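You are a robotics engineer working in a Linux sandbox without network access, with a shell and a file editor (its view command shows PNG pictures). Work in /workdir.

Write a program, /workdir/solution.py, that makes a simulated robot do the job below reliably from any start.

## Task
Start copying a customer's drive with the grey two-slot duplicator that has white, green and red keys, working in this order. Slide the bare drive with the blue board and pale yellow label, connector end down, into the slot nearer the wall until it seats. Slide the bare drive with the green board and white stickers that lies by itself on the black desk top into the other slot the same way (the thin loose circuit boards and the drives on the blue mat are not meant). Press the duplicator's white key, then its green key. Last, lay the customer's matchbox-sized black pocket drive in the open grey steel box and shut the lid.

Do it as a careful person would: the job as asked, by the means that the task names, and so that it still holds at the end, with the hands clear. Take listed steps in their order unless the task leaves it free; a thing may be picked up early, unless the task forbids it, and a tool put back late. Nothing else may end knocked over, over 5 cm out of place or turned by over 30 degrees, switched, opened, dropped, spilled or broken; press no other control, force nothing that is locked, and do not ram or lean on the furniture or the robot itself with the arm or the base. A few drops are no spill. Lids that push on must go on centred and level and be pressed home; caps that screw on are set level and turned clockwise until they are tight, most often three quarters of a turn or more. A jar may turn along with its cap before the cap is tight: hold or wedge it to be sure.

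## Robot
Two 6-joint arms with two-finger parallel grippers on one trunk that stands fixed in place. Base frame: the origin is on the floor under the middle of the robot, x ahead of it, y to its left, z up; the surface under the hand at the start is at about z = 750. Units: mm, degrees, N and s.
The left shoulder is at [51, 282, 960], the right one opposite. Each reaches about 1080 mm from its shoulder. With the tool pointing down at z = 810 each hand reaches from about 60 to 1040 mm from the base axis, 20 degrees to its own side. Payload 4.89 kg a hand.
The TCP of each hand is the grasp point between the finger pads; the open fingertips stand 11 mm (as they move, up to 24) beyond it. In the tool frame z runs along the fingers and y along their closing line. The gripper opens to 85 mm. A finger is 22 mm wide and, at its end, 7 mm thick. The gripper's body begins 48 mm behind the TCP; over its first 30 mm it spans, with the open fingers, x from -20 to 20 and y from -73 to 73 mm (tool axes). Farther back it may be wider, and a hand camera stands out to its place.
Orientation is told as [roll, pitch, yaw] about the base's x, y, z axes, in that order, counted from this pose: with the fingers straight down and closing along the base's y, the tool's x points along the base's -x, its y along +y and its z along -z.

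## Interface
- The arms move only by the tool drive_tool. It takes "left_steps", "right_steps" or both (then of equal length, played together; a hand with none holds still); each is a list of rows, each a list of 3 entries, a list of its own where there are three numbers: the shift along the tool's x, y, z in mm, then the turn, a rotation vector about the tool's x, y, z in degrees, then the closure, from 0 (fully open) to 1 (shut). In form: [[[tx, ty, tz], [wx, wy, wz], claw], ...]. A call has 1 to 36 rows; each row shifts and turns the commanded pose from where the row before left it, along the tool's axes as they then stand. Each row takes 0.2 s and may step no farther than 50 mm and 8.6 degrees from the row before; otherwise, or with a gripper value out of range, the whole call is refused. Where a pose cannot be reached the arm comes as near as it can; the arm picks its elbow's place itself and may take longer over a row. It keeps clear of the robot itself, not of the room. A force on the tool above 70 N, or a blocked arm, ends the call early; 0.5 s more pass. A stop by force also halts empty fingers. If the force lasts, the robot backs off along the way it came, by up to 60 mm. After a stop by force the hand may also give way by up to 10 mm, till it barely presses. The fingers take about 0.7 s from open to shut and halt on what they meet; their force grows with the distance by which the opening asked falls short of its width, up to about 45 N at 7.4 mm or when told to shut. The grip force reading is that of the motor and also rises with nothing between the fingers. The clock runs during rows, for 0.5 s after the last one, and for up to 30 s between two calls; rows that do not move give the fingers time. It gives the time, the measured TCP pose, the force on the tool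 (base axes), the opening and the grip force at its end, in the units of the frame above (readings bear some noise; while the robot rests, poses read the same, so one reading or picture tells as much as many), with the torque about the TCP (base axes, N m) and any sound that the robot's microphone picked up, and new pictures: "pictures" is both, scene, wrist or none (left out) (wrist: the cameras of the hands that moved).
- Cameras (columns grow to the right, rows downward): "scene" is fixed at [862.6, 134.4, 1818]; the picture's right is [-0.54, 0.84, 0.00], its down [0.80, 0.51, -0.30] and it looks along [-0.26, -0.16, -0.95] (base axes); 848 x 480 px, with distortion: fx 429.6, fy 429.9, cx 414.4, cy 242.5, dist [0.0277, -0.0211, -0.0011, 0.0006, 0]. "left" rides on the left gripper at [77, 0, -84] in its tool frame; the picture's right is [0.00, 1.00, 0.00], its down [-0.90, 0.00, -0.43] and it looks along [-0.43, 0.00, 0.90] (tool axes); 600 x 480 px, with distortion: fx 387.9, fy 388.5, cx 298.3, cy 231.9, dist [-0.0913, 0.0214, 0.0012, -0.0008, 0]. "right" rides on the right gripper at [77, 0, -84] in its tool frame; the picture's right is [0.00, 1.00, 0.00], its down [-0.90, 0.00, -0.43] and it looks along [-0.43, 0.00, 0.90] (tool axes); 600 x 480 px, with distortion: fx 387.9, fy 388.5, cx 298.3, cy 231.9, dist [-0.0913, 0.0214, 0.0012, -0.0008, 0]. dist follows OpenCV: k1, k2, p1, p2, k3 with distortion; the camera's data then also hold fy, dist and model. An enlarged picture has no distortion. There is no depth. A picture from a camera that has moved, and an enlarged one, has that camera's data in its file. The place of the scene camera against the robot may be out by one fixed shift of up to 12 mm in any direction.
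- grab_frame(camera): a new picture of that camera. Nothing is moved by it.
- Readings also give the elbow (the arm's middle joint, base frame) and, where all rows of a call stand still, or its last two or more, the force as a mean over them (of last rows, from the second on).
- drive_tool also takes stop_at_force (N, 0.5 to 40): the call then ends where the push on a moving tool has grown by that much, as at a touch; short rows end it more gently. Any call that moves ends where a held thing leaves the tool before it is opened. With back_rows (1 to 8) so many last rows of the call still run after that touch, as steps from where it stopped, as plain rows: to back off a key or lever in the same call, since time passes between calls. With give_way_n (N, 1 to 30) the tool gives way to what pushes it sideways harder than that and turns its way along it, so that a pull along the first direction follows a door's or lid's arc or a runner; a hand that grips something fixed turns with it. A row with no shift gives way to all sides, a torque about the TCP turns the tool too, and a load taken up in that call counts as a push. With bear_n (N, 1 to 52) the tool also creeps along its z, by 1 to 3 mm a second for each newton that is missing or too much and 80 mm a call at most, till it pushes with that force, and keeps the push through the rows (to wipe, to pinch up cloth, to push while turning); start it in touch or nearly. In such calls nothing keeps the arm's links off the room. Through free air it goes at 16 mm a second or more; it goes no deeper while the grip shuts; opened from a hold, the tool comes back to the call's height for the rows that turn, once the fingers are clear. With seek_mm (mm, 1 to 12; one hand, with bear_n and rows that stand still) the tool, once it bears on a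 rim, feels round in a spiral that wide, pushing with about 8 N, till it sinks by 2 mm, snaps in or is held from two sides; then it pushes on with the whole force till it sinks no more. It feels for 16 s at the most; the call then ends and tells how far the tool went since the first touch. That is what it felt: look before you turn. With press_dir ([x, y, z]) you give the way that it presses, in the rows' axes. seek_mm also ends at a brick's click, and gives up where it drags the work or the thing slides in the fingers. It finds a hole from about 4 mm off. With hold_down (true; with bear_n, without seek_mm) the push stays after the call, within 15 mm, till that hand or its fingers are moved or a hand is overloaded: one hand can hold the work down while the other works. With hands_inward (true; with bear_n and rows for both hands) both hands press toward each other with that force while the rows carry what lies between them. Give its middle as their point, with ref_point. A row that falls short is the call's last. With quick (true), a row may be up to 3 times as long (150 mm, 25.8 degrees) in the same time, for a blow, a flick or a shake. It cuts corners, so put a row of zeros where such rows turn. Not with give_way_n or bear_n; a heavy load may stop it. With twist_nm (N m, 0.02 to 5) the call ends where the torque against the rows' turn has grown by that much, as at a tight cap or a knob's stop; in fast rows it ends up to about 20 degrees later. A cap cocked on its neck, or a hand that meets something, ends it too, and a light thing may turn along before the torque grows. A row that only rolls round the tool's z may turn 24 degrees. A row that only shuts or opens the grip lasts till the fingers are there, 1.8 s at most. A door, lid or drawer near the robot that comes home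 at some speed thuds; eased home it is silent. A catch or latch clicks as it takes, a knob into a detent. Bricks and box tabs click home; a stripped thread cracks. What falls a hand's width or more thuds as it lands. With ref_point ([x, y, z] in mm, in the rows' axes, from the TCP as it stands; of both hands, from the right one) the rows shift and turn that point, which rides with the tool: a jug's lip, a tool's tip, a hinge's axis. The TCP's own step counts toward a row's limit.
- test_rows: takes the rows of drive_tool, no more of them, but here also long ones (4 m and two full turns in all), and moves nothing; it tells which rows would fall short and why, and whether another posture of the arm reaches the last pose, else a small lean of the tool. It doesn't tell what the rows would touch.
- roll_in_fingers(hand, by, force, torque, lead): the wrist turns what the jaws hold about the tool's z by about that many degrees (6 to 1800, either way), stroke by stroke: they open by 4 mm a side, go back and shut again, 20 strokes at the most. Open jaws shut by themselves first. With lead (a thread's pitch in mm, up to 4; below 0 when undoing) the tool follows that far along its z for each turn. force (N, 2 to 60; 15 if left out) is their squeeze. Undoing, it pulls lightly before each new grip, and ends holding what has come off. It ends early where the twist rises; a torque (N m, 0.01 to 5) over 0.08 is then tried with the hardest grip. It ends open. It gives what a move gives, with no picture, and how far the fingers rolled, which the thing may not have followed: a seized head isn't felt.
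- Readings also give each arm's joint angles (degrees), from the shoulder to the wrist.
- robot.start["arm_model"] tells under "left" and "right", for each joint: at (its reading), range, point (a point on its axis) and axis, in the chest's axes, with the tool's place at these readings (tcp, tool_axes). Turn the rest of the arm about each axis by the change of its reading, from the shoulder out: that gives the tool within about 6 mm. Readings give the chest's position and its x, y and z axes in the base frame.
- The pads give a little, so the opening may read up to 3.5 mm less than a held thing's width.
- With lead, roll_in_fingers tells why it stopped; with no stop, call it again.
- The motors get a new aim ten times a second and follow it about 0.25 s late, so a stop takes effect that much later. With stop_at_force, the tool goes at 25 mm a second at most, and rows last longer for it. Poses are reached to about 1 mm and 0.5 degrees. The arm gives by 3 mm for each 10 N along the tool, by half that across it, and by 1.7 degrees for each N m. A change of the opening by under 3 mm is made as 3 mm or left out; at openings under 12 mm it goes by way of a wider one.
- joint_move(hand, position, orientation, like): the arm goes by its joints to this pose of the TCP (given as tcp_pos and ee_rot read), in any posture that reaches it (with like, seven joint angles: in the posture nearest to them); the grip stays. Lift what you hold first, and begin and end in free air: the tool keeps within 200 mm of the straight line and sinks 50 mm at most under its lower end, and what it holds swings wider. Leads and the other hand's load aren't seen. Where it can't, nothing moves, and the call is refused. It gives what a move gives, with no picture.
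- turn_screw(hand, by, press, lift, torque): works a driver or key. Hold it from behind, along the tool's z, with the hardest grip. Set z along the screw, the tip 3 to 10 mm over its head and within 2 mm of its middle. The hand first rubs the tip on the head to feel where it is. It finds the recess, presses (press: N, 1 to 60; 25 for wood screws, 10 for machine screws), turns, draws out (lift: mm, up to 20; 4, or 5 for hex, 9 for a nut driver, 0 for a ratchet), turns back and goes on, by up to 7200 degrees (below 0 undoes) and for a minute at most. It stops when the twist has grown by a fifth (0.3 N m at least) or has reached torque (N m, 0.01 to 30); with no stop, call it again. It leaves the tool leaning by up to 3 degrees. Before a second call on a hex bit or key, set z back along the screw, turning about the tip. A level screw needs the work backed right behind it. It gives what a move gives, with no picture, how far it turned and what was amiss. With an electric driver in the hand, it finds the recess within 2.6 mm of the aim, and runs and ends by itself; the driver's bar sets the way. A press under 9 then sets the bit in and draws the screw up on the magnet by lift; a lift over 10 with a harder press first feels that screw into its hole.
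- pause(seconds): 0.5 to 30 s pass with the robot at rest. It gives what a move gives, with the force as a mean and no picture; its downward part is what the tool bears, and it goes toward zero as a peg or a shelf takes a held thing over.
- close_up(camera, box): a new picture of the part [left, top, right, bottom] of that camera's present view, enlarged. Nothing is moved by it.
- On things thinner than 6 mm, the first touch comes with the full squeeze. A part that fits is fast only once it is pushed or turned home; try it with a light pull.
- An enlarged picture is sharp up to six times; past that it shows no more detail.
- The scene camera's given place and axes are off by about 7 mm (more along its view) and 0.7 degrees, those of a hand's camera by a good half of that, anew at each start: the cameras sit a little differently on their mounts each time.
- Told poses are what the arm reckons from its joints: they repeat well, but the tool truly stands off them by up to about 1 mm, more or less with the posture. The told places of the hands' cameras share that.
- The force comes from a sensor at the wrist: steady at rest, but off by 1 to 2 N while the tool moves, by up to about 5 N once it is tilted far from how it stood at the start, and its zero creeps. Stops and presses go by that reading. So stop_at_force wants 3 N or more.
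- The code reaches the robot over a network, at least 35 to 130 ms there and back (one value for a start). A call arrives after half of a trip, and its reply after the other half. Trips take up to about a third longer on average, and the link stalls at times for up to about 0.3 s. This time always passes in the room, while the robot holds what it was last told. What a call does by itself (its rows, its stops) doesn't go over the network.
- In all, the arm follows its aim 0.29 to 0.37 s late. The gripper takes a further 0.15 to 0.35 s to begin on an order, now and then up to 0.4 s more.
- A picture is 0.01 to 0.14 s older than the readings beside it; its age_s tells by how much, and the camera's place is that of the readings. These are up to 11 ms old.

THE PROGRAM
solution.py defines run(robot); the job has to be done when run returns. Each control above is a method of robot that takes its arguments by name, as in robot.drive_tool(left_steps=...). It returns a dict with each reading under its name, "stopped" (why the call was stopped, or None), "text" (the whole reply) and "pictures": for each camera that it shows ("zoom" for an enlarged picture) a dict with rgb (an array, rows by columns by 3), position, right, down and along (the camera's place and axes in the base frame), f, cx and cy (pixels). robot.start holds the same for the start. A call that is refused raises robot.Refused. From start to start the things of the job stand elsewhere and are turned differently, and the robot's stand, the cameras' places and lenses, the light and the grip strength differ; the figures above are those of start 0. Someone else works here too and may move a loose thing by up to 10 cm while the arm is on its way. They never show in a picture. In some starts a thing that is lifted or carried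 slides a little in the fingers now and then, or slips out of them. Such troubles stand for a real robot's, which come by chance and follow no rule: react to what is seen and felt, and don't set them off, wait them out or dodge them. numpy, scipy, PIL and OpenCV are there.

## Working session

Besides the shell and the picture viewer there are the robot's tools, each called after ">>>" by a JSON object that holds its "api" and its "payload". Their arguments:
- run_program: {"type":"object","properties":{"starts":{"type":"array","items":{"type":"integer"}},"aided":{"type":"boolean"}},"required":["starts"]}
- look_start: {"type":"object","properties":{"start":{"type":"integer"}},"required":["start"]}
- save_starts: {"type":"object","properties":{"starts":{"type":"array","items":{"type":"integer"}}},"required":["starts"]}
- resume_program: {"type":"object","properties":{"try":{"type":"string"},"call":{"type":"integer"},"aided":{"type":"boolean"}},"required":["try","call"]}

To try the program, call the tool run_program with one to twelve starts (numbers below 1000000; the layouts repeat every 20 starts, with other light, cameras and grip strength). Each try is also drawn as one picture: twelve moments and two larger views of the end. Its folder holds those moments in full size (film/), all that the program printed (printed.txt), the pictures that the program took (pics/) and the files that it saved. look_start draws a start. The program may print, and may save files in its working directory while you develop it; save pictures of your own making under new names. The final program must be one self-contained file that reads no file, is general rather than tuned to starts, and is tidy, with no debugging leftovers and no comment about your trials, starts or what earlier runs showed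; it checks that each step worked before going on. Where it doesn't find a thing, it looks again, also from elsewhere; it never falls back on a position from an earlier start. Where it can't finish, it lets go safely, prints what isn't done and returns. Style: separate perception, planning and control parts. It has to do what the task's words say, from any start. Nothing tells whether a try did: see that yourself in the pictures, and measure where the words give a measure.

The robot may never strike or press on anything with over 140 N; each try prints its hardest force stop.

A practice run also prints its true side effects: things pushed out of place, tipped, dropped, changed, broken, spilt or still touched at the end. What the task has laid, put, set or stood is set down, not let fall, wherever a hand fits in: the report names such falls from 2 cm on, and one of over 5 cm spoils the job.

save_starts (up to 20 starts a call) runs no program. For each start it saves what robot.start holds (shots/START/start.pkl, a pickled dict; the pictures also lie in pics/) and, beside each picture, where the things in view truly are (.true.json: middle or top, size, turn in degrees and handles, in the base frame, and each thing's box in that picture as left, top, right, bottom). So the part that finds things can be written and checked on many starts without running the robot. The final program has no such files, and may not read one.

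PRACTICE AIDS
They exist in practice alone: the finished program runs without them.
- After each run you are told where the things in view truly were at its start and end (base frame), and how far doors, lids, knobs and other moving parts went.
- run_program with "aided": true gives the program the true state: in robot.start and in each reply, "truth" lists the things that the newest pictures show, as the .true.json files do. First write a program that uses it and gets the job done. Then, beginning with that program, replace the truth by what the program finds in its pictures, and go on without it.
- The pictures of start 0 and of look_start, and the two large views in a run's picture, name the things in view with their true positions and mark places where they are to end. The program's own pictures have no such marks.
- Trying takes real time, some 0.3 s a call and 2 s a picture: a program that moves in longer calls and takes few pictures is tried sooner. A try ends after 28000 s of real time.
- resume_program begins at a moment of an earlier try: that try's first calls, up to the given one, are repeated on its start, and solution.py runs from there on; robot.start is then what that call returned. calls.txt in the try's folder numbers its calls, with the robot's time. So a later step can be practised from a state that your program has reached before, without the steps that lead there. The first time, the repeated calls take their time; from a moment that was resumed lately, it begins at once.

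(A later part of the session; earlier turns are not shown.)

View /workdir/pics/m1.png

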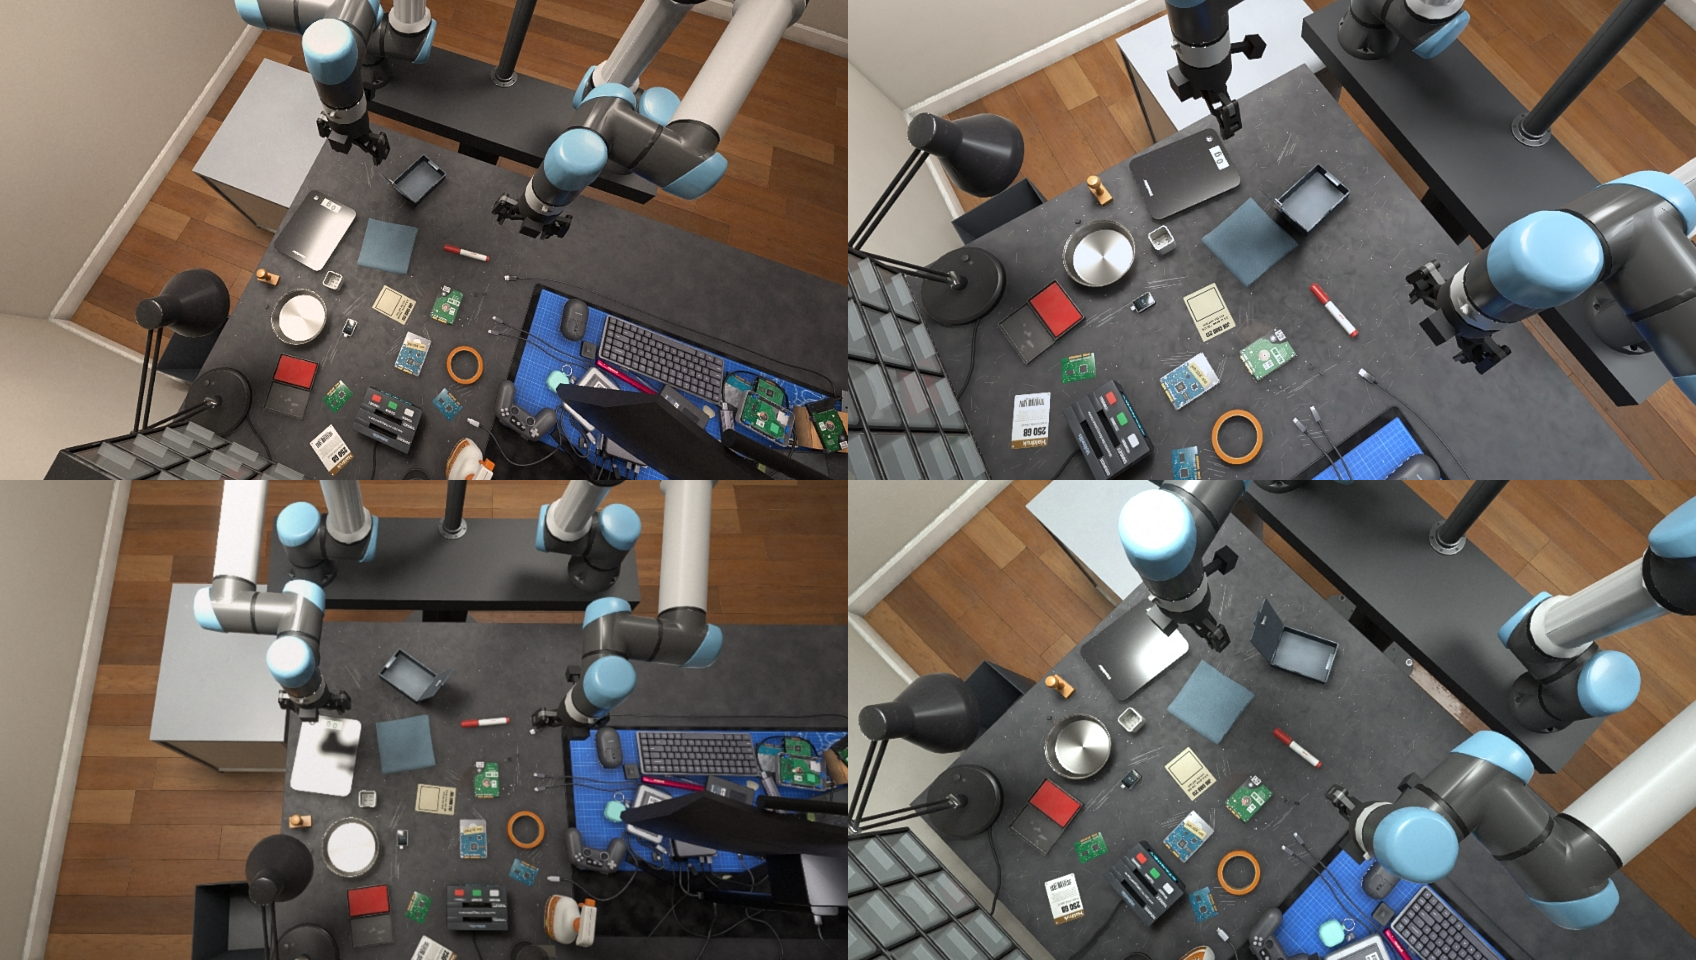

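View /workdir/pics/m2.png

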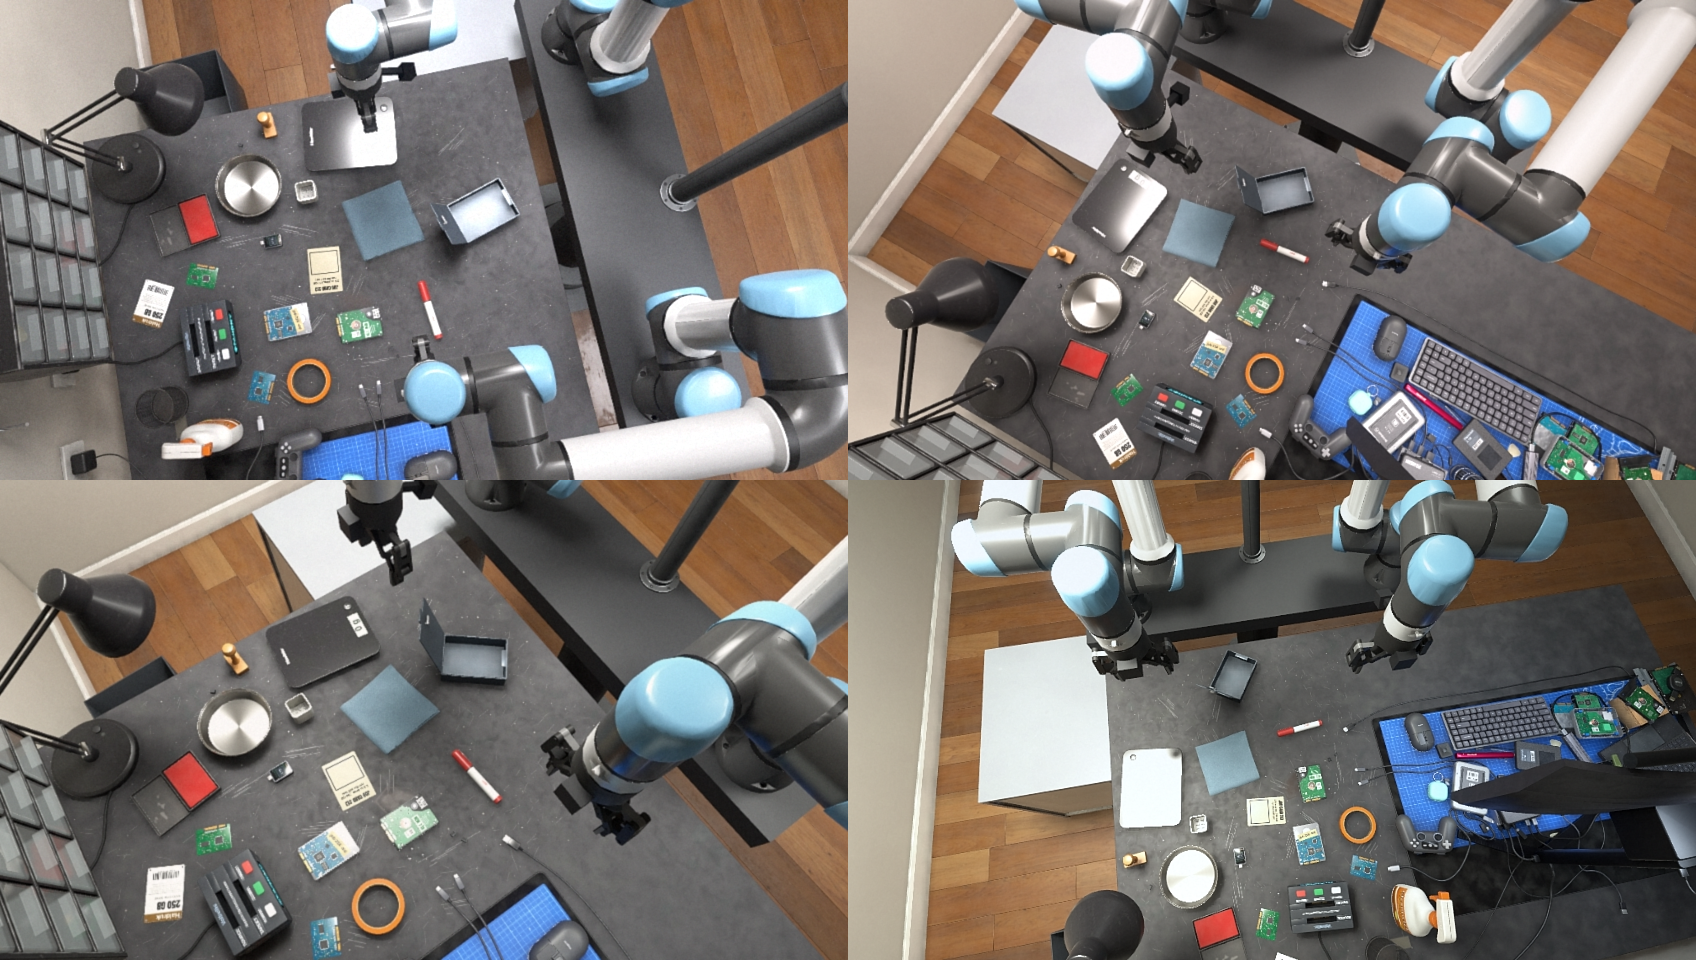

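```bash
mkdir -p /workdir/dev; cd /workdir/dev; cat > kin.py <<'E'
import numpy as np, pickle
from scipy.spatial.transform import Rotation as Rot
class Arm:
    def __init__(s, start, hand):
        m=start['arm_model'][hand]
        keep=[i for i,r in enumerate(m['range']) if r[1]>r[0]]
        s.keep=keep
        C=np.array(start['chest axes']).T; o=np.array(start['chest position'])
        s.q0=np.array(m['at'])[keep]; s.lim=np.array(m['range'])[keep]
        s.pt=np.array(m['point'])[keep]@C.T+o
        s.ax=np.array(m['axis'])[keep]@C.T; s.ax/=np.linalg.norm(s.ax,axis=1)[:,None]
        s.p0=C@np.array(m['tcp'])+o
        s.R0=Rot.from_matrix(C@np.array(m['tool_axes']).T).as_matrix()
    def fk(s,q):
        R=np.eye(3);t=np.zeros(3);P=[];A=[]
        for i in range(6):
            P.append(R@s.pt[i]+t);A.append(R@s.ax[i])
            r=Rot.from_rotvec(s.ax[i]*np.radians(q[i]-s.q0[i])).as_matrix()
            t=R@(s.pt[i]-r@s.pt[i])+t;R=R@r
        return R@s.p0+t,R@s.R0,np.array(P),np.array(A)
    def ik(s,p,R,q,it=60,lim=True):
        q=np.array(q,float)
        for _ in range(it):
            pp,RR,P,A=s.fk(q)
            e=np.r_[p-pp,200*Rot.from_matrix(R@RR.T).as_rotvec()]
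            if np.linalg.norm(e)<0.05:break
            J=np.vstack([np.cross(A,pp-P).T,200*A.T])
            d=np.degrees(np.linalg.solve(J.T@J+25*np.eye(6),J.T@e))
            d*=min(1,20/np.abs(d).max())
            q+=d
            if lim:q=np.clip(q,s.lim[:,0],s.lim[:,1])
            else: q[2]=max(q[2],2)
        return q,np.linalg.norm(e)
def frame(z,x):
    z=np.array(z,float);z/=np.linalg.norm(z);x=np.array(x,float);x-=z*(x@z);x/=np.linalg.norm(x)
    return np.c_[x,np.cross(z,x),z]
E
cat > t1.py <<'E'
from kin import *
np.set_printoptions(precision=0,suppress=True,linewidth=200)
st=pickle.load(open('../shots/0/start.pkl','rb'))
for hand in ['left','right']:
  A=Arm(st,hand)
  for (x,y,yaw) in [(1048,50,0),(1029,-12,-5),(1034,-22,-11),(1041,50,6),(1048,150,0)]:
    for a in [30,40,45,50,55,60,70,80,90]:
        r=np.radians(a);Rz=Rot.from_euler('z',yaw,degrees=True).as_matrix()
        out=[]
        for z in [857,905]:
            R=Rz@frame([np.sin(r),0,-np.cos(r)],[-np.cos(r),0,-np.sin(r)])
            p=np.array([x,y,z])-Rz@[16*np.sin(r)+11*np.cos(r)-4,0,0]
            q,e=A.ik(p,R,A.q0,200)
            out.append(f'{q} e={e:.0f} w1={A.fk(q)[2][3]}')
        print(hand,x,y,a,*out)
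E
python3 t1.py
```

```text
left 1048 50 30 [ 15.  76.  22. 123.  98.  13.] e=249 w1=[ 831.  203. 1009.] [ 15.  82.   2. 112.  98.  13.] e=149 w1=[ 840.  201. 1066.]
left 1048 50 40 [ 16.  81.  15. 136. 100.  12.] e=0 w1=[837. 193. 980.] [ 16.  79.  12. 131. 100.  12.] e=0 w1=[ 837.  193. 1028.]
left 1048 50 45 [ 16.  79.  23. 146. 101.  11.] e=0 w1=[827. 192. 959.] [ 16.  76.  22. 142. 101.  11.] e=0 w1=[ 827.  192. 1007.]
left 1048 50 50 [ 16.  79.  27. 155. 102.  11.] e=0 w1=[820. 190. 937.] [ 16.  75.  27. 151. 102.  11.] e=0 w1=[820. 190. 985.]
left 1048 50 55 [ 17.  79.  30. 163. 103.  10.] e=0 w1=[814. 189. 915.] [ 17.  75.  30. 159. 103.  10.] e=0 w1=[814. 189. 963.]
left 1048 50 60 [ 17.  80.  30. 170. 104.   9.] e=0 w1=[810. 187. 892.] [ 17.  76.  32. 167. 104.   9.] e=0 w1=[810. 187. 940.]
left 1048 50 70 [ 17.  85.  27. 182. 106.   6.] e=0 w1=[809. 182. 846.] [ 17.  80.  30. 180. 106.   6.] e=0 w1=[809. 182. 894.]
left 1048 50 80 [ 17.  94.  15. 189. 107.   3.] e=0 w1=[816. 177. 801.] [ 17.  87.  22. 189. 107.   3.] e=0 w1=[816. 177. 849.]
left 1048 50 90 [ 17. 112.   2. 183. 107.   0.] e=51 w1=[776. 190. 641.] [ 17.  98.  22. 195. 108.   0.] e=239 w1=[786. 185. 711.]
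left 1029 -12 30 [ 18.  95.   2. 105.  97.  12.] e=30 w1=[829. 156. 880.] [18. 95.  2. 97. 97. 12.] e=174 w1=[828. 157. 872.]
left 1029 -12 40 [ 19.  84.  10. 133.  99.  11.] e=0 w1=[827. 148. 979.] [ 19.  84.   3. 126.  99.  11.] e=0 w1=[ 827.  148. 1027.]
left 1029 -12 45 [ 19.  81.  20. 145. 100.  10.] e=0 w1=[817. 148. 959.] [ 19.  78.  19. 141. 100.  10.] e=0 w1=[ 818.  148. 1007.]
left 1029 -12 50 [ 19.  80.  25. 154. 101.   9.] e=0 w1=[810. 147. 937.] [ 19.  76.  25. 150. 101.   9.] e=0 w1=[810. 147. 985.]
left 1029 -12 55 [ 20.  80.  27. 162. 102.   9.] e=0 w1=[804. 146. 915.] [ 20.  76.  28. 159. 102.   9.] e=0 w1=[804. 146. 963.]
left 1029 -12 60 [ 20.  81.  28. 169. 103.   8.] e=0 w1=[800. 145. 892.] [ 20.  77.  30. 166. 103.   8.] e=0 w1=[800. 145. 940.]
left 1029 -12 70 [ 20.  86.  25. 181. 104.   5.] e=0 w1=[798. 141. 846.] [ 20.  81.  28. 179. 104.   5.] e=0 w1=[798. 141. 894.]
left 1029 -12 80 [ 20.  96.  11. 186. 105.   3.] e=0 w1=[805. 135. 801.] [ 20.  89.  19. 188. 105.   3.] e=0 w1=[805. 135. 849.]
left 1029 -12 90 [ 20. 112.   2. 182. 105.   0.] e=82 w1=[763. 152. 641.] [ 20.  98.  22. 194. 106.   0.] e=258 w1=[769. 148. 701.]
left 1034 -22 30 [ 18.  98.   2. 101.  93.   6.] e=192 w1=[824. 163. 827.] [ 18.  80.   2. 111.  94.   6.] e=284 w1=[ 826.  162. 1082.]
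left 1034 -22 40 [ 18.  88.   2. 129.  95.   6.] e=51 w1=[833. 156. 976.] [ 18.  76.  19. 134.  95.   6.] e=140 w1=[ 819.  159. 1030.]
left 1034 -22 45 [ 19.  82.  17. 144.  95.   5.] e=0 w1=[824. 157. 958.] [ 19.  79.  16. 140.  95.   5.] e=0 w1=[ 824.  157. 1006.]
left 1034 -22 50 [ 19.  81.  23. 153.  96.   5.] e=0 w1=[816. 157. 936.] [ 19.  77.  23. 150.  96.   5.] e=0 w1=[816. 157. 984.]
left 1034 -22 55 [ 19.  81.  26. 162.  96.   4.] e=0 w1=[810. 158. 914.] [ 19.  77.  27. 159.  96.   4.] e=0 w1=[810. 158. 962.]
left 1034 -22 60 [ 19.  82.  27. 169.  97.   4.] e=0 w1=[807. 157. 892.] [ 19.  78.  29. 166.  97.   4.] e=0 w1=[806. 157. 940.]
left 1034 -22 70 [ 19.  86.  24. 181.  98.   3.] e=0 w1=[805. 156. 846.] [ 19.  81.  28. 179.  98.   3.] e=0 w1=[805. 156. 894.]
left 1034 -22 80 [ 19.  96.  10. 187.  98.   1.] e=0 w1=[812. 152. 801.] [ 19.  89.  19. 188.  98.   1.] e=0 w1=[812. 152. 849.]
left 1034 -22 90 [ 19.  98.  17. 202.  98.   0.] e=230 w1=[793. 157. 744.] [ 19. 102.   2. 189.  98.  -0.] e=19 w1=[809. 153. 773.]
left 1041 50 30 [ 16.  97.   2. 102. 101.  19.] e=124 w1=[836. 189. 851.] [ 16.  75.  22. 115. 101.  20.] e=284 w1=[ 827.  191. 1016.]
left 1041 50 40 [ 17.  82.  15. 134. 105.  18.] e=0 w1=[833. 177. 981.] [ 17.  80.  11. 129. 105.  18.] e=0 w1=[ 833.  177. 1029.]
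left 1041 50 45 [ 17.  79.  22. 144. 106.  17.] e=0 w1=[823. 174. 961.] [ 17.  76.  21. 140. 106.  17.] e=0 w1=[ 823.  174. 1009.]
left 1041 50 50 [ 18.  79.  26. 153. 108.  16.] e=0 w1=[816. 171. 939.] [ 18.  76.  26. 149. 108.  16.] e=0 w1=[816. 171. 987.]
left 1041 50 55 [ 18.  80.  28. 160. 110.  14.] e=0 w1=[810. 167. 916.] [ 18.  76.  29. 157. 110.  14.] e=0 w1=[810. 167. 964.]
left 1041 50 60 [ 18.  81.  29. 167. 111.  13.] e=0 w1=[807. 164. 894.] [ 18.  77.  30. 165. 111.  13.] e=0 w1=[807. 164. 942.]
left 1041 50 70 [ 19.  87.  24. 179. 113.   9.] e=0 w1=[806. 157. 847.] [ 19.  81.  28. 177. 113.   9.] e=0 w1=[806. 157. 895.]
left 1041 50 80 [ 19.  99.   4. 182. 115.   5.] e=0 w1=[814. 150. 801.] [ 19.  90.  17. 185. 115.   5.] e=0 w1=[814. 150. 849.]
left 1041 50 90 [ 19. 112.   2. 184. 115.   0.] e=29 w1=[768. 166. 641.] [ 19.  95.  13. 197. 115.  -0.] e=192 w1=[811. 150. 807.]
left 1048 150 30 [  9.  75.  23. 128.  94.   8.] e=0 w1=[ 847.  289. 1017.] [  9.  73.  20. 122.  94.   8.] e=0 w1=[ 847.  289. 1065.]
left 1048 150 40 [  9.  71.  38. 148.  96.   7.] e=0 w1=[822. 288. 979.] [  9.  68.  36. 144.  96.   7.] e=0 w1=[ 822.  288. 1027.]
left 1048 150 45 [  9.  70.  42. 156.  97.   7.] e=0 w1=[812. 287. 958.] [  9.  67.  41. 153.  97.   7.] e=0 w1=[ 812.  287. 1006.]
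left 1048 150 50 [ 10.  71.  44. 164.  97.   6.] e=0 w1=[805. 286. 936.] [ 10.  67.  44. 161.  97.   6.] e=0 w1=[805. 286. 984.]
left 1048 150 55 [ 10.  71.  46. 172.  98.   6.] e=0 w1=[799. 285. 914.] [ 10.  68.  46. 169.  98.   6.] e=0 w1=[799. 285. 962.]
left 1048 150 60 [ 10.  73.  47. 179.  99.   5.] e=0 w1=[795. 284. 892.] [ 10.  69.  48. 176.  99.   5.] e=0 w1=[795. 284. 940.]
left 1048 150 70 [ 10.  77.  45. 192. 100.   4.] e=0 w1=[794. 281. 846.] [ 10.  73.  47. 189. 100.   4.] e=0 w1=[794. 281. 894.]
left 1048 150 80 [ 10.  83.  39. 202. 100.   2.] e=0 w1=[801. 278. 801.] [ 10.  78.  42. 200. 100.   2.] e=0 w1=[801. 278. 849.]
left 1048 150 90 [ 10.  92.  26. 208. 100.  -0.] e=0 w1=[817. 275. 757.] [ 10.  86.  32. 208. 100.  -0.] e=0 w1=[817. 275. 805.]
right 1048 50 30 [ 21.  98.   2.  96. 100.  18.] e=368 w1=[ 812. -126.  836.] [ 21.  88.   2.  97. 100.  18.] e=91 w1=[ 820. -122.  970.]
right 1048 50 40 [ 22. 102.   2. 110. 104.  17.] e=193 w1=[ 796. -120.  771.] [ 22. 100.   2. 106. 103.  17.] e=219 w1=[ 803. -118.  808.]
right 1048 50 45 [ 22. 101.   2. 120. 105.  16.] e=223 w1=[ 798. -114.  792.] [ 22.  92.   2. 122. 105.  16.] e=36 w1=[ 813. -107.  915.]
right 1048 50 50 [ 22.  90.  22. 139. 107.  15.] e=314 w1=[ 786. -112.  812.] [ 22.  91.   2. 132. 107.  15.] e=32 w1=[ 812. -102.  935.]
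right 1048 50 55 [ 23.  89.   7. 149. 108.  14.] e=179 w1=[808. -99. 924.] [ 23. 101.   2. 130. 108.  13.] e=124 w1=[ 794. -106.  789.]
right 1048 50 60 [ 23. 103.   2. 143. 109.  12.] e=20 w1=[ 786. -105.  758.] [ 23. 101.   2. 138. 109.  12.] e=57 w1=[ 792. -103.  785.]
right 1048 50 70 [ 24.  89.  20. 176. 112.   9.] e=251 w1=[788. -95. 848.] [ 23.  94.   2. 163. 112.   8.] e=88 w1=[804. -89. 892.]
right 1048 50 80 [ 24. 105.   2. 175. 114.   4.] e=51 w1=[777. -96. 740.] [ 24. 107.   2. 165. 113.   4.] e=47 w1=[ 768. -102.  704.]
right 1048 50 90 [ 24. 112.   2. 166. 113.   0.] e=288 w1=[ 746. -112.  641.] [ 24. 112.   2. 174. 113.   0.] e=180 w1=[ 746. -112.  641.]
right 1029 -12 30 [ 18.  94.   2. 105. 101.  20.] e=24 w1=[ 830. -156.  895.] [ 18.  74.  22. 115. 102.  21.] e=298 w1=[ 815. -160. 1034.]
right 1029 -12 40 [ 19.  85.   7. 130. 105.  19.] e=0 w1=[ 827. -143.  982.] [ 19.  86.   2. 122. 105.  19.] e=27 w1=[ 827. -143. 1008.]
right 1029 -12 45 [ 20.  81.  18. 142. 107.  18.] e=0 w1=[ 817. -140.  961.] [ 20.  79.  17. 137. 107.  18.] e=0 w1=[ 817. -140. 1009.]
right 1029 -12 50 [ 20.  81.  23. 150. 109.  17.] e=0 w1=[ 809. -137.  939.] [ 20.  77.  23. 147. 109.  17.] e=0 w1=[ 809. -137.  987.]
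right 1029 -12 55 [ 21.  81.  25. 158. 111.  15.] e=0 w1=[ 803. -134.  917.] [ 21.  77.  26. 155. 111.  15.] e=0 w1=[ 803. -134.  965.]
right 1029 -12 60 [ 21.  83.  25. 165. 112.  14.] e=0 w1=[ 800. -130.  894.] [ 21.  78.  27. 163. 112.  14.] e=0 w1=[ 800. -130.  942.]
right 1029 -12 70 [ 21.  88.  20. 176. 115.  10.] e=0 w1=[ 799. -123.  847.] [ 21.  83.  24. 175. 115.  10.] e=0 w1=[ 799. -123.  895.]
right 1029 -12 80 [ 22.  94.  14. 187. 116.   5.] e=142 w1=[ 796. -119.  803.] [ 22.  93.   9. 181. 116.   5.] e=0 w1=[ 807. -115.  849.]
right 1029 -12 90 [ 22. 112.   2. 179. 116.   0.] e=188 w1=[ 757. -136.  641.] [ 22.  96.  10. 196. 117.  -0.] e=201 w1=[ 800. -117.  808.]
right 1034 -22 30 [ 19.  91.   2. 105. 104.  26.] e=246 w1=[ 832. -154.  936.] [ 19.  76.  22. 112. 104.  26.] e=334 w1=[ 817. -159. 1017.]
right 1034 -22 40 [ 20.  84.  22. 128. 109.  25.] e=231 w1=[ 811. -144.  900.] [ 20.  83.   4. 123. 109.  24.] e=42 w1=[ 824. -140. 1032.]
right 1034 -22 45 [ 20.  88.   5. 133. 111.  23.] e=0 w1=[ 824. -132.  963.] [ 20.  86.   2. 127. 111.  23.] e=37 w1=[ 823. -132.  998.]
right 1034 -22 50 [ 21.  85.  14. 144. 114.  22.] e=0 w1=[ 816. -127.  941.] [ 21.  81.  13. 140. 114.  22.] e=0 w1=[ 816. -127.  989.]
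right 1034 -22 55 [ 21.  85.  17. 152. 116.  20.] e=0 w1=[ 811. -123.  919.] [ 21.  81.  18. 149. 116.  20.] e=0 w1=[ 811. -123.  967.]
right 1034 -22 60 [ 22.  87.  16. 159. 118.  18.] e=0 w1=[ 807. -118.  895.] [ 22.  82.  19. 157. 118.  18.] e=0 w1=[ 807. -118.  943.]
right 1034 -22 70 [ 22.  98.   2. 165. 121.  13.] e=15 w1=[ 806. -109.  839.] [ 22.  88.  13. 168. 121.  13.] e=0 w1=[ 807. -108.  896.]
right 1034 -22 80 [ 23.  95.  12. 185. 123.   7.] e=203 w1=[ 795. -108.  806.] [ 23.  95.  22. 179. 123.   7.] e=249 w1=[ 772. -117.  751.]
right 1034 -22 90 [ 22. 112.   2. 173. 123.   0.] e=246 w1=[ 753. -127.  641.] [ 23. 105.   2. 186. 124.   0.] e=50 w1=[ 782. -111.  735.]
right 1041 50 30 [ 20.  82.  22. 113.  97.  13.] e=401 w1=[ 809. -135.  929.] [20. 99.  2. 91. 97. 12.] e=299 w1=[ 814. -135.  825.]
right 1041 50 40 [ 21.  93.   2. 122.  99.  11.] e=32 w1=[ 819. -124.  904.] [ 21.  81.   8. 127.  99.  11.] e=232 w1=[ 816. -125. 1041.]
right 1041 50 45 [ 21.  83.  14. 141. 101.  11.] e=211 w1=[ 814. -122.  969.] [ 21.  78.  22. 138. 101.  11.] e=237 w1=[ 805. -124.  981.]
right 1041 50 50 [ 21. 101.   2. 131. 101.  10.] e=36 w1=[ 802. -124.  792.] [ 21.  80.  16. 145. 102.  10.] e=182 w1=[ 811. -119.  991.]
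right 1041 50 55 [ 22. 101.   2. 139. 102.   9.] e=35 w1=[ 800. -121.  788.] [ 22.  89.   2. 145. 103.   9.] e=8 w1=[ 817. -113.  959.]
right 1041 50 60 [ 22.  94.   2. 155. 104.   8.] e=8 w1=[ 813. -112.  889.] [ 22.  92.   2. 150. 104.   8.] e=5 w1=[ 815. -111.  915.]
right 1041 50 70 [ 22.  98.   2. 167. 105.   6.] e=17 w1=[ 806. -110.  837.] [ 22. 100.   2. 158. 105.   6.] e=12 w1=[ 800. -113.  800.]
right 1041 50 80 [ 22.  95.  11. 186. 106.   3.] e=224 w1=[ 796. -111.  807.] [ 22.  96.  22. 179. 106.   3.] e=282 w1=[ 768. -122.  730.]
right 1041 50 90 [ 22. 112.   2. 176. 106.   0.] e=276 w1=[ 754. -129.  641.] [ 22.  95.  16. 197. 107.   0.] e=303 w1=[ 787. -113.  781.]
right 1048 150 30 [ 26.  95.   2.  85. 103.  23.] e=249 w1=[786. -55. 874.] [ 26.  83.   2.  85. 103.  23.] e=606 w1=[ 786.  -55. 1042.]
right 1048 150 40 [ 27. 101.   2. 105. 107.  21.] e=191 w1=[768. -50. 790.] [ 27.  89.   2. 109. 107.  22.] e=342 w1=[784. -41. 957.]
right 1048 150 45 [ 27. 108.   2. 107. 109.  20.] e=324 w1=[743. -57. 698.] [ 27. 105.   2. 103. 109.  20.] e=364 w1=[753. -52. 732.]
right 1048 150 50 [ 28.  85.   6. 138. 111.  19.] e=402 w1=[777. -31. 986.] [ 28.  87.   2. 130. 111.  19.] e=373 w1=[778. -31. 983.]
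right 1048 150 55 [ 28. 104.   2. 129. 113.  17.] e=118 w1=[753. -40. 754.] [ 28.  84.   6. 142. 113.  17.] e=387 w1=[ 774.  -27. 1002.]
right 1048 150 60 [ 29.  99.  22. 142. 114.  15.] e=484 w1=[720. -52. 692.] [ 29.  92.   2. 143. 115.  15.] e=86 w1=[773. -22. 922.]
right 1048 150 70 [ 29. 104.   2. 154. 117.  11.] e=127 w1=[746. -28. 752.] [ 29.  96.   2. 157. 117.  11.] e=86 w1=[765. -18. 863.]
right 1048 150 80 [ 29. 112.   2. 153. 118.   6.] e=404 w1=[712. -45. 641.] [ 29. 108.   2. 162. 119.   6.] e=103 w1=[731. -33. 700.]
right 1048 150 90 [ 29. 112.   2. 154. 118.   0.] e=411 w1=[712. -46. 641.] [ 29. 112.   2. 160. 119.   0.] e=429 w1=[712. -45. 641.]
```

```bash
cd /workdir; cat > dev/base.py <<'E'
import numpy as np, pickle
from scipy.spatial.transform import Rotation as Rot
DOWN=np.diag([-1.,1,-1])
def rz(a): return Rot.from_euler('z',a,degrees=True).as_matrix()
def tool(yaw,tilt,cam_up):
    R=rz(yaw)@Rot.from_euler('y',-tilt,degrees=True).as_matrix()@DOWN
    return R@np.diag([-1.,-1,1]) if cam_up else R
class H:
    def __init__(s,robot,side):
        s.r=robot;s.side=side;s.last=robot.start;s.claw=0.0;s.log=[]
    def pose(s):
        return np.array(s.last[s.side+'_tcp_pos']),Rot.from_euler('xyz',s.last[s.side+'_ee_rot'],degrees=True).as_matrix()@DOWN
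    def go(s,p=None,R=None,step=45,turn=8,claw=None,hold=0,**kw):
        p0,R0=s.pose()
        p=p0 if p is None else np.array(p,float);R=R0 if R is None else R
        if claw is not None:s.claw=claw
        w=Rot.from_matrix(R0.T@R).as_rotvec()
        n=max(1,int(np.ceil(max(np.linalg.norm(p-p0)/step,np.degrees(np.linalg.norm(w))/turn))))
        rows=[];Rc=R0
        for i in range(n):
            rows.append([list(map(float,Rc.T@(p-p0)/n)),list(map(float,np.degrees(w)/n)),s.claw]);Rc=Rc@Rot.from_rotvec(w/n).as_matrix()
        rows+=[[[0,0,0],[0,0,0],s.claw]]*hold
        for i in range(0,len(rows),36):
            s.last=s.r.drive_tool(**{s.side+'_steps':rows[i:i+36]},**kw)
            if s.last['stopped']:break
        s.show()
        return s.last
    def roll(s,deg):
        n=int(np.ceil(abs(deg)/20))
        s.last=s.r.drive_tool(**{s.side+'_steps':[[[0,0,0],[0,0,deg/n],s.claw]]*n});s.show()
    def show(s):
        l=s.last;k=s.side+'_'
        print(l['t'],l[k+'tcp_pos'],l[k+'ee_rot'],'F',l[k+'ft_force'],'M',l[k+'moment'],'gap',l[k+'finger_gap'],l[k+'grip_force'],'q',l[k+'joint angles'],l['stopped'],{a:b for a,b in l.items() if 'sound' in a or 'hear' in a})
    def snap(s):
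        r=s.r.grab_frame(camera=s.side);return r
E
cat dev/base.py > solution.py; cat >> solution.py <<'E'
def run(robot):
    h=H(robot,'left')
    h.go([600,120,1000],tool(0,45,False))
    h.roll(-180)
    h.go([690,90,900],tool(0,45,True)); r=h.snap(); print(r['text']); print(r.keys())
    h.go([660,90,810],tool(0,45,True)); h.snap()
    h.go([815,50,810],tool(0,45,True)); h.snap()
    h.go([830,50,900],tool(0,45,True)); h.snap()
    h.go([980,50,900],tool(0,45,True)); h.snap()
    h.go([1030,50,890],tool(0,55,True)); h.snap()
    r=robot.close_up(camera='left',box=[150,100,450,340]); print(r['text']); print({k:v for k,v in r['pictures']['zoom'].items() if k!='rgb'},r['pictures']['zoom']['rgb'].shape)
    h.go([900,50,950],tool(0,45,True))
    h.go([830,-140,850],tool(0,45,True)); h.snap()
    h.go([700,50,1000],tool(0,45,True))
    h.roll(180)
    h.go([950,50,920],tool(0,45,False)); h.snap()
    h.go([1030,50,905],tool(0,45,False)); h.snap()
    h.go([600,100,1050],tool(0,0,False))
    h.go([400,-60,1000],tool(0,0,False)); h.snap()
    h.go([500,250,1100],tool(0,0,False))
    r=robot.close_up(camera='scene',box=[360,100,500,230]);print(r['pictures']['zoom']['rgb'].shape)
E
```

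```text
(no output)
```

>>> {"api": "run_program", "payload": {"starts": [0], "aided": true}}

```text
start 0: the program ran to its end; ended at 29 s after 29 calls; force stops 0; side effects: none; picture: runs/002_start0/film.png
truly, at the start (base frame, mm): old customer drive middle [850.0, 50.0, 755.0], turned 90.0 degrees; duplicator's source bay top [1048.0, 50.0, 772.0], turned -90.0 degrees; new blank drive middle [690.0, 90.0, 755.0], turned 90.0 degrees; duplicator's target bay top [1014.0, 50.0, 772.0], turned -90.0 degrees; duplicator power key middle [985.0, 94.0, 809.0], slid to -0.0 (shut 0.0, open 2.0); duplicator clone key middle [985.0, 50.0, 809.0], slid to -0.0 (shut 0.0, open 2.0); small pocket drive middle [854.0, -140.0, 755.0], turned -90.0 degrees; steel drive box top [420.0, -107.0, 753.0], turned 176.0 degrees; steel box lid middle [414.0, -195.0, 854.0], turned to 110.0 degrees (shut 0.0, open 110.0); box lock screw middle [408.0, -208.0, 898.0], turned to -0.0 degrees (shut 0.0, open 90.0); folded blue wiping cloth middle [590.0, -135.0, 753.0], its own corners [[503.0, -71.0, 751.0], [503.0, -78.0, 753.0], [507.0, -76.0, 754.0], [511.0, -73.0, 756.0]], 27% lying open; steel drive box middle [420.0, -100.0, 767.0], turned 176.0 degrees; kitchen scale tare button middle [533.0, -399.0, 769.0], slid to -0.0 (shut 0.0, open 2.0); kitchen scale middle [625.0, -355.0, 759.0], turned -97.0 degrees; monitor power button middle [807.0, 411.0, 971.0], slid to -0.0 (shut 0.0, open 1.0); white screw pot middle [750.0, -235.0, 770.0], turned -90.0 degrees
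truly, at the end (base frame, mm): old customer drive middle [850.0, 50.0, 755.0], turned 90.0 degrees; duplicator's source bay top [1048.0, 50.0, 772.0], turned -90.0 degrees; new blank drive middle [690.0, 90.0, 755.0], turned 90.0 degrees; duplicator's target bay top [1014.0, 50.0, 772.0], turned -90.0 degrees; duplicator power key middle [985.0, 94.0, 809.0], slid to -0.0 (shut 0.0, open 2.0); duplicator clone key middle [985.0, 50.0, 809.0], slid to -0.0 (shut 0.0, open 2.0); small pocket drive middle [854.0, -140.0, 755.0], turned -90.0 degrees; steel drive box top [420.0, -107.0, 753.0], turned 176.0 degrees; steel box lid middle [414.0, -195.0, 854.0], turned to 110.0 degrees (shut 0.0, open 110.0); box lock screw middle [408.0, -208.0, 898.0], turned to -0.0 degrees (shut 0.0, open 90.0); black adapter plug middle [545.0, 244.0, 754.0], turned -160.0 degrees; folded blue wiping cloth middle [590.0, -135.0, 753.0], its own corners [[503.0, -71.0, 751.0], [503.0, -78.0, 753.0], [507.0, -76.0, 754.0], [511.0, -73.0, 756.0]], 27% lying open; steel drive box middle [420.0, -100.0, 767.0], turned 176.0 degrees; kitchen scale tare button middle [533.0, -399.0, 769.0], slid to -0.0 (shut 0.0, open 2.0); kitchen scale middle [625.0, -355.0, 759.0], turned -97.0 degrees; black rubber bumper middle [620.0, 180.0, 753.0], turned -60.0 degrees
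truly, parts that move: duplicator power key slides from 0 (shut) to 2 (open) mm: -0 at the start, -0 to -0 on the way, -0 at the end; duplicator clone key slides from 0 (shut) to 2 (open) mm: -0 at the start, -0 to -0 on the way, -0 at the end; steel box lid turns from 0 (shut) to 110 (open) degrees: 110 at the start, 110 to 110 on the way, 110 at the end; box lock screw turns from 0 (shut) to 90 (open) degrees: -0 at the start, -0 to -0 on the way, -0 at the end; kitchen scale tare button slides from 0 (shut) to 2 (open) mm: -0 at the start, -0 to -0 on the way, -0 at the end; monitor power button slides from 0 (shut) to 1 (open) mm: -0 at the start, -0 to -0 on the way, -0 at the end; duplicator erase key slides from 0 (shut) to 2 (open) mm: -0 at the start, -0 to -0 on the way, -0 at the end
h', 'pictures'])
6.7 [607.3, 122.3, 987.5] [-18.8, 42.1, 152.1] F [0.2, 2.2, 1.0] M [-0.22, 0.14, -0.2] gap 85.3 0.1 q [21.9, 15.3, 0.0, 120.5, 179.3, 104.7, 175.3] None {}
7.8 [623.7, 120.0, 974.2] [-17.9, 42.2, 152.7] F [0.2, 2.1, 0.3] M [-0.23, 0.07, -0.2] gap 85.3 0.1 q [21.1, 18.2, 0.0, 119.0, 180.7, 103.7, 175.3] None {}
9.0 [632.6, 118.0, 971.4] [-17.6, 42.7, 152.9] F [0.2, 2.2, -0.1] M [-0.22, 0.04, -0.21] gap 85.3 0.0 q [20.9, 19.5, 0.0, 117.9, 181.4, 103.3, 175.3] None {}
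10.1 [661.9, 114.0, 965.8] [-17.2, 43.0, 153.7] F [1.0, 1.8, 0.4] M [-0.19, 0.14, -0.18] gap 85.3 0.0 q [20.2, 23.0, 0.0, 113.9, 181.1, 102.9, 175.4] None {}
11.5 [703.7, 109.5, 957.5] [-16.1, 44.5, 154.9] F [0.4, 1.4, 0.9] M [-0.14, 0.15, -0.13] gap 85.3 0.0 q [18.9, 28.0, 0.0, 108.2, 181.8, 101.7, 175.5] None {}
1.95 times; it has an f, cx and cy of its own
{'position': array([ 691.9,   89.2, 1070.1]), 'right': array([-0.2326, -0.9526, -0.1966]), 'down': array([-0.8959,  0.2885, -0.3378]), 'along': array([ 0.3784,  0.0976, -0.9205]), 'f': 756.6, 'cx': 296.1, 'cy': 263.8, 'age_s': 0.052} (479, 600, 3)
12.7 [713.9, 107.3, 956.8] [-16.1, 44.5, 154.9] F [0.4, 1.8, 0.6] M [-0.18, 0.13, -0.18] gap 85.3 0.0 q [18.8, 29.0, 0.0, 106.6, 181.2, 101.6, 175.4] None {}
13.7 [718.7, 100.3, 953.2] [-16.1, 44.5, 154.4] F [0.4, 2.1, 0.3] M [-0.2, 0.1, -0.19] gap 85.3 0.0 q [19.2, 30.1, 0.0, 105.5, 181.2, 101.5, 175.3] None {}
14.9 [718.7, 100.3, 954.3] [-16.1, 44.5, 154.4] F [0.5, 2.4, 0.5] M [-0.24, 0.13, -0.23] gap 85.3 0.2 q [19.2, 30.0, 0.0, 105.4, 181.1, 101.5, 175.3] None {}
17.5 [718.5, 100.4, 954.2] [16.2, -44.8, -25.5] F [0.2, 2.3, 0.3] M [-0.23, 0.08, -0.23] gap 85.3 0.0 q [19.2, 30.1, 0.0, 105.5, 181.6, 101.8, -4.5] None {}
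19.8 [949.5, 49.2, 919.8] [0.0, -44.9, -0.1] F [0.8, 1.9, 0.1] M [-0.2, 0.1, -0.19] gap 85.3 0.1 q [17.7, 59.2, 0.0, 54.3, 157.0, 102.3, 12.7] None {}
21.1 [1030.2, 49.5, 905.9] [0.0, -44.7, -0.1] F [0.7, 1.2, 0.9] M [-0.13, 0.19, -0.12] gap 85.3 0.0 q [16.1, 75.3, 0.0, 23.4, 142.2, 101.2, 11.5] None {}
24.2 [599.4, 100.4, 1046.2] [0.0, -0.7, -0.1] F [0.6, -0.3, 0.0] M [0.06, 0.08, -0.02] gap 85.3 0.0 q [18.4, 17.2, 0.0, 84.4, 102.3, 90.2, 18.3] None {}
26.2 [399.2, -61.2, 1001.2] [0.0, 0.1, 0.0] F [0.6, -0.3, -0.9] M [0.06, 0.08, 0.01] gap 85.3 0.0 q [41.6, 14.1, 0.0, 95.2, 109.2, 89.9, 41.6] None {}
28.7 [500.1, 250.8, 1099.9] [-0.4, 0.2, 0.0] F [0.5, -0.4, -0.5] M [0.07, 0.06, -0.01] gap 85.3 0.1 q [4.3, -5.1, 0.0, 101.1, 95.8, 89.6, 4.3] None {}
(482, 848, 3)
```

```bash
cd /workdir; cat dev/kin.py dev/base.py > dev/lib.py; cat >> dev/lib.py <<'E'
class H2(H):
    def __init__(s,robot,side):
        H.__init__(s,robot,side);s.arm=Arm(robot.start,side)
    def q(s): return np.array(s.last[s.side+'_joint angles'])[s.arm.keep]
    def solve(s,p,R):
        best=None
        for j6 in (-120,0,120):
            q=np.array([15,40,90,130,90,j6],float)
            q,e=s.arm.ik(np.array(p,float),R,q,150)
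            if e<1 and (best is None or np.abs(q-s.q()).max()<np.abs(best-s.q()).max()):best=q
        return best
    def swing(s,p,R):
        q1=s.solve(p,R);q0=s.q()
        n=int(np.ceil(np.abs(q1-q0).sum()/7))+1
        pc,Rc=s.pose();rows=[]
        for i in range(1,n+1):
            pp,RR=s.arm.fk(q0+(q1-q0)*i/n)[:2]
            rows.append([list(map(float,Rc.T@(pp-pc))),list(map(float,np.degrees(Rot.from_matrix(Rc.T@RR).as_rotvec()))),s.claw]);pc,Rc=pp,RR
        for i in range(0,len(rows),36):
            s.last=s.r.drive_tool(**{s.side+'_steps':rows[i:i+36]})
        s.show()
E
cat dev/lib.py > solution.py; cat >> solution.py <<'E'
def run(robot):
    h=H2(robot,'left')
    h.swing([600,120,1000],tool(0,45,True))
    h.go([690,90,900],tool(0,45,True)); r=h.snap(); print(r['text'])
    h.go([660,90,810],tool(0,45,True)); h.snap()
    h.go([815,50,810],tool(0,45,True)); h.snap()
    h.go([830,50,900],tool(0,45,True)); h.snap()
    h.go([980,50,900],tool(0,45,True)); h.snap()
    h.go([1020,50,870],tool(0,55,True)); h.snap()
    r=robot.close_up(camera='left',box=[200,150,400,310])
    h.go([900,50,950],tool(0,45,True))
    h.go([830,-140,850],tool(0,45,True)); h.snap()
    h.go([700,50,1000],tool(0,45,True))
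    h.swing([700,50,1000],tool(0,45,False))
    h.go([950,50,920],tool(0,45,False)); h.snap()
    h.go([1030,50,905],tool(0,45,False)); h.snap()
    h.go([600,100,1050],tool(0,0,False))
    h.go([400,-60,1000],tool(0,0,False)); h.snap()
    h.go([500,250,1100],tool(0,0,False))
    r=robot.close_up(camera='scene',box=[360,100,500,230]);print(r['pictures']['zoom']['rgb'].shape)
E
```

```text
(no output)
```

>>> {"api": "run_program", "payload": {"starts": [0]}}

```text
start 0: the program ran to its end; ended at 45 s after 29 calls; force stops 0; side effects: none; picture: runs/003_start0/film.png
truly, at the start (base frame, mm): old customer drive middle [850.0, 50.0, 755.0], turned 90.0 degrees; duplicator's source bay top [1048.0, 50.0, 772.0], turned -90.0 degrees; new blank drive middle [690.0, 90.0, 755.0], turned 90.0 degrees; duplicator's target bay top [1014.0, 50.0, 772.0], turned -90.0 degrees; duplicator power key middle [985.0, 94.0, 809.0], slid to -0.0 (shut 0.0, open 2.0); duplicator clone key middle [985.0, 50.0, 809.0], slid to -0.0 (shut 0.0, open 2.0); small pocket drive middle [854.0, -140.0, 755.0], turned -90.0 degrees; steel drive box top [420.0, -107.0, 753.0], turned 176.0 degrees; steel box lid middle [414.0, -195.0, 854.0], turned to 110.0 degrees (shut 0.0, open 110.0); box lock screw middle [408.0, -208.0, 898.0], turned to -0.0 degrees (shut 0.0, open 90.0); folded blue wiping cloth middle [590.0, -135.0, 753.0], its own corners [[503.0, -71.0, 751.0], [503.0, -78.0, 753.0], [507.0, -76.0, 754.0], [511.0, -73.0, 756.0]], 27% lying open; steel drive box middle [420.0, -100.0, 767.0], turned 176.0 degrees; kitchen scale tare button middle [533.0, -399.0, 769.0], slid to -0.0 (shut 0.0, open 2.0); kitchen scale middle [625.0, -355.0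, 759.0], turned -97.0 degrees; monitor power button middle [807.0, 411.0, 971.0], slid to -0.0 (shut 0.0, open 1.0); white screw pot middle [750.0, -235.0, 770.0], turned -90.0 degrees
truly, at the end (base frame, mm): old customer drive middle [850.0, 50.0, 755.0], turned 90.0 degrees; duplicator's source bay top [1048.0, 50.0, 772.0], turned -90.0 degrees; new blank drive middle [609.0, 32.0, 755.0], turned 98.0 degrees; duplicator's target bay top [1014.0, 50.0, 772.0], turned -90.0 degrees; duplicator power key middle [985.0, 94.0, 809.0], slid to -0.0 (shut 0.0, open 2.0); duplicator clone key middle [985.0, 50.0, 809.0], slid to -0.0 (shut 0.0, open 2.0); small pocket drive middle [854.0, -140.0, 755.0], turned -90.0 degrees; steel drive box top [420.0, -107.0, 753.0], turned 176.0 degrees; steel box lid middle [414.0, -195.0, 854.0], turned to 110.0 degrees (shut 0.0, open 110.0); box lock screw middle [408.0, -208.0, 898.0], turned to -0.0 degrees (shut 0.0, open 90.0); black adapter plug middle [545.0, 244.0, 754.0], turned -160.0 degrees; folded blue wiping cloth middle [590.0, -135.0, 753.0], its own corners [[503.0, -71.0, 751.0], [503.0, -78.0, 753.0], [507.0, -76.0, 754.0], [511.0, -73.0, 756.0]], 27% lying open; steel drive box middle [420.0, -100.0, 767.0], turned 176.0 degrees; kitchen scale tare button middle [533.0, -399.0, 769.0], slid to -0.0 (shut 0.0, open 2.0); kitchen scale middle [625.0, -355.0, 759.0], turned -97.0 degrees; black rubber bumper middle [620.0, 180.0, 753.0], turned -60.0 degrees
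truly, parts that move: duplicator power key slides from 0 (shut) to 2 (open) mm: -0 at the start, -0 to -0 on the way, -0 at the end; duplicator clone key slides from 0 (shut) to 2 (open) mm: -0 at the start, -0 to -0 on the way, -0 at the end; steel box lid turns from 0 (shut) to 110 (open) degrees: 110 at the start, 110 to 110 on the way, 110 at the end; box lock screw turns from 0 (shut) to 90 (open) degrees: -0 at the start, -0 to -0 on the way, -0 at the end; kitchen scale tare button slides from 0 (shut) to 2 (open) mm: -0 at the start, -0 to -0 on the way, -0 at the end; monitor power button slides from 0 (shut) to 1 (open) mm: -0 at the start, -0 to -0 on the way, -0 at the end; duplicator erase key slides from 0 (shut) to 2 (open) mm: -0 at the start, -0 to -0 on the way, -0 at the end
11.5 [600.5, 119.8, 999.8] [0.2, 45.0, -179.6] F [0.8, 2.0, 1.1] M [-0.2, 0.22, -0.17] gap 85.3 0.1 q [22.8, 13.5, 0.0, 120.1, 176.3, 106.0, -163.2] None {}
13.1 [690.0, 90.0, 900.4] [0.1, 45.0, 179.9] F [0.5, 1.9, 0.4] M [-0.2, 0.12, -0.18] gap 85.3 0.0 q [21.9, 33.7, 0.0, 108.7, 185.2, 105.1, -164.2] None {}
taken
14.8 [659.4, 90.2, 809.0] [-0.2, 44.9, 179.6] F [0.9, 1.9, 0.6] M [-0.19, 0.18, -0.17] gap 85.3 0.1 q [23.2, 43.0, 0.0, 112.9, 198.5, 106.1, -163.4] None {}
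16.6 [815.7, 51.0, 811.5] [-0.4, 45.1, 179.9] F [0.1, 1.4, 0.2] M [-0.16, 0.04, -0.14] gap 85.3 0.2 q [21.2, 54.4, 0.0, 84.1, 181.4, 105.1, -164.7] None {}
17.9 [829.6, 49.9, 899.5] [0.2, 44.9, -179.8] F [0.7, 1.5, 0.2] M [-0.14, 0.1, -0.14] gap 85.3 0.0 q [20.8, 47.3, 0.0, 81.5, 171.8, 104.5, -164.8] None {}
19.6 [979.3, 50.2, 900.2] [0.0, 44.8, -179.8] F [0.4, 1.9, 0.6] M [-0.2, 0.12, -0.18] gap 85.3 0.1 q [17.1, 64.8, 0.0, 45.7, 154.0, 102.0, -167.6] None {}
21.0 [1020.4, 49.6, 870.2] [-0.1, 55.2, 179.7] F [0.9, 2.0, 0.2] M [-0.19, 0.13, -0.22] gap 85.3 0.1 q [16.8, 75.3, 0.0, 35.6, 165.0, 103.5, -170.4] None {}
22.8 [900.8, 50.8, 949.5] [0.3, 45.3, -179.9] F [1.0, 1.6, 0.3] M [-0.16, 0.14, -0.16] gap 85.3 0.2 q [18.8, 51.0, 0.0, 66.0, 160.7, 103.0, -166.5] None {}
24.8 [829.6, -140.8, 850.1] [0.0, 44.8, -179.9] F [0.1, 1.6, 0.1] M [-0.16, 0.04, -0.15] gap 85.3 0.1 q [33.7, 65.0, 0.0, 52.6, 157.1, 113.1, -154.5] None {}
27.2 [700.2, 50.3, 1000.4] [0.3, 44.9, -179.9] F [0.6, 1.8, 0.2] M [-0.18, 0.09, -0.15] gap 85.3 0.1 q [25.2, 27.0, 0.0, 99.6, 168.8, 107.4, -161.5] None {}
33.4 [700.5, 50.3, 1000.4] [0.2, -45.3, 0.0] F [-0.2, 2.0, 0.1] M [-0.2, 0.02, -0.18] gap 85.3 0.0 q [25.4, 27.2, 0.0, 99.6, 169.1, 107.9, 18.5] None {}
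35.4 [949.4, 49.6, 919.7] [0.1, -44.7, -0.2] F [0.3, 1.2, 0.2] M [-0.14, 0.06, -0.11] gap 85.3 0.1 q [17.7, 59.1, 0.0, 54.2, 156.6, 102.2, 12.6] None {}
36.7 [1030.1, 50.2, 906.1] [0.0, -45.0, -0.1] F [0.6, 2.0, 0.6] M [-0.2, 0.13, -0.17] gap 85.3 0.0 q [16.1, 75.1, 0.0, 23.9, 142.8, 101.2, 11.4] None {}
40.0 [600.0, 99.3, 1048.4] [-0.2, -0.4, 0.2] F [0.2, -0.2, -0.1] M [0.04, 0.04, 0.0] gap 85.3 0.2 q [18.4, 17.4, 0.0, 83.7, 101.6, 89.9, 18.6] None {}
41.9 [399.1, -60.0, 1000.1] [0.4, 0.3, 0.3] F [0.3, -0.4, -0.7] M [0.06, 0.04, 0.01] gap 85.3 0.1 q [41.6, 14.2, 0.0, 95.0, 108.7, 90.1, 41.9] None {}
44.7 [501.7, 249.8, 1098.5] [-0.2, -0.1, -0.3] F [0.0, -1.3, -0.8] M [0.19, 0.0, 0.0] gap 85.3 0.1 q [4.5, -4.9, 0.0, 101.2, 96.4, 89.8, 4.2] None {}
(482, 848, 3)
```

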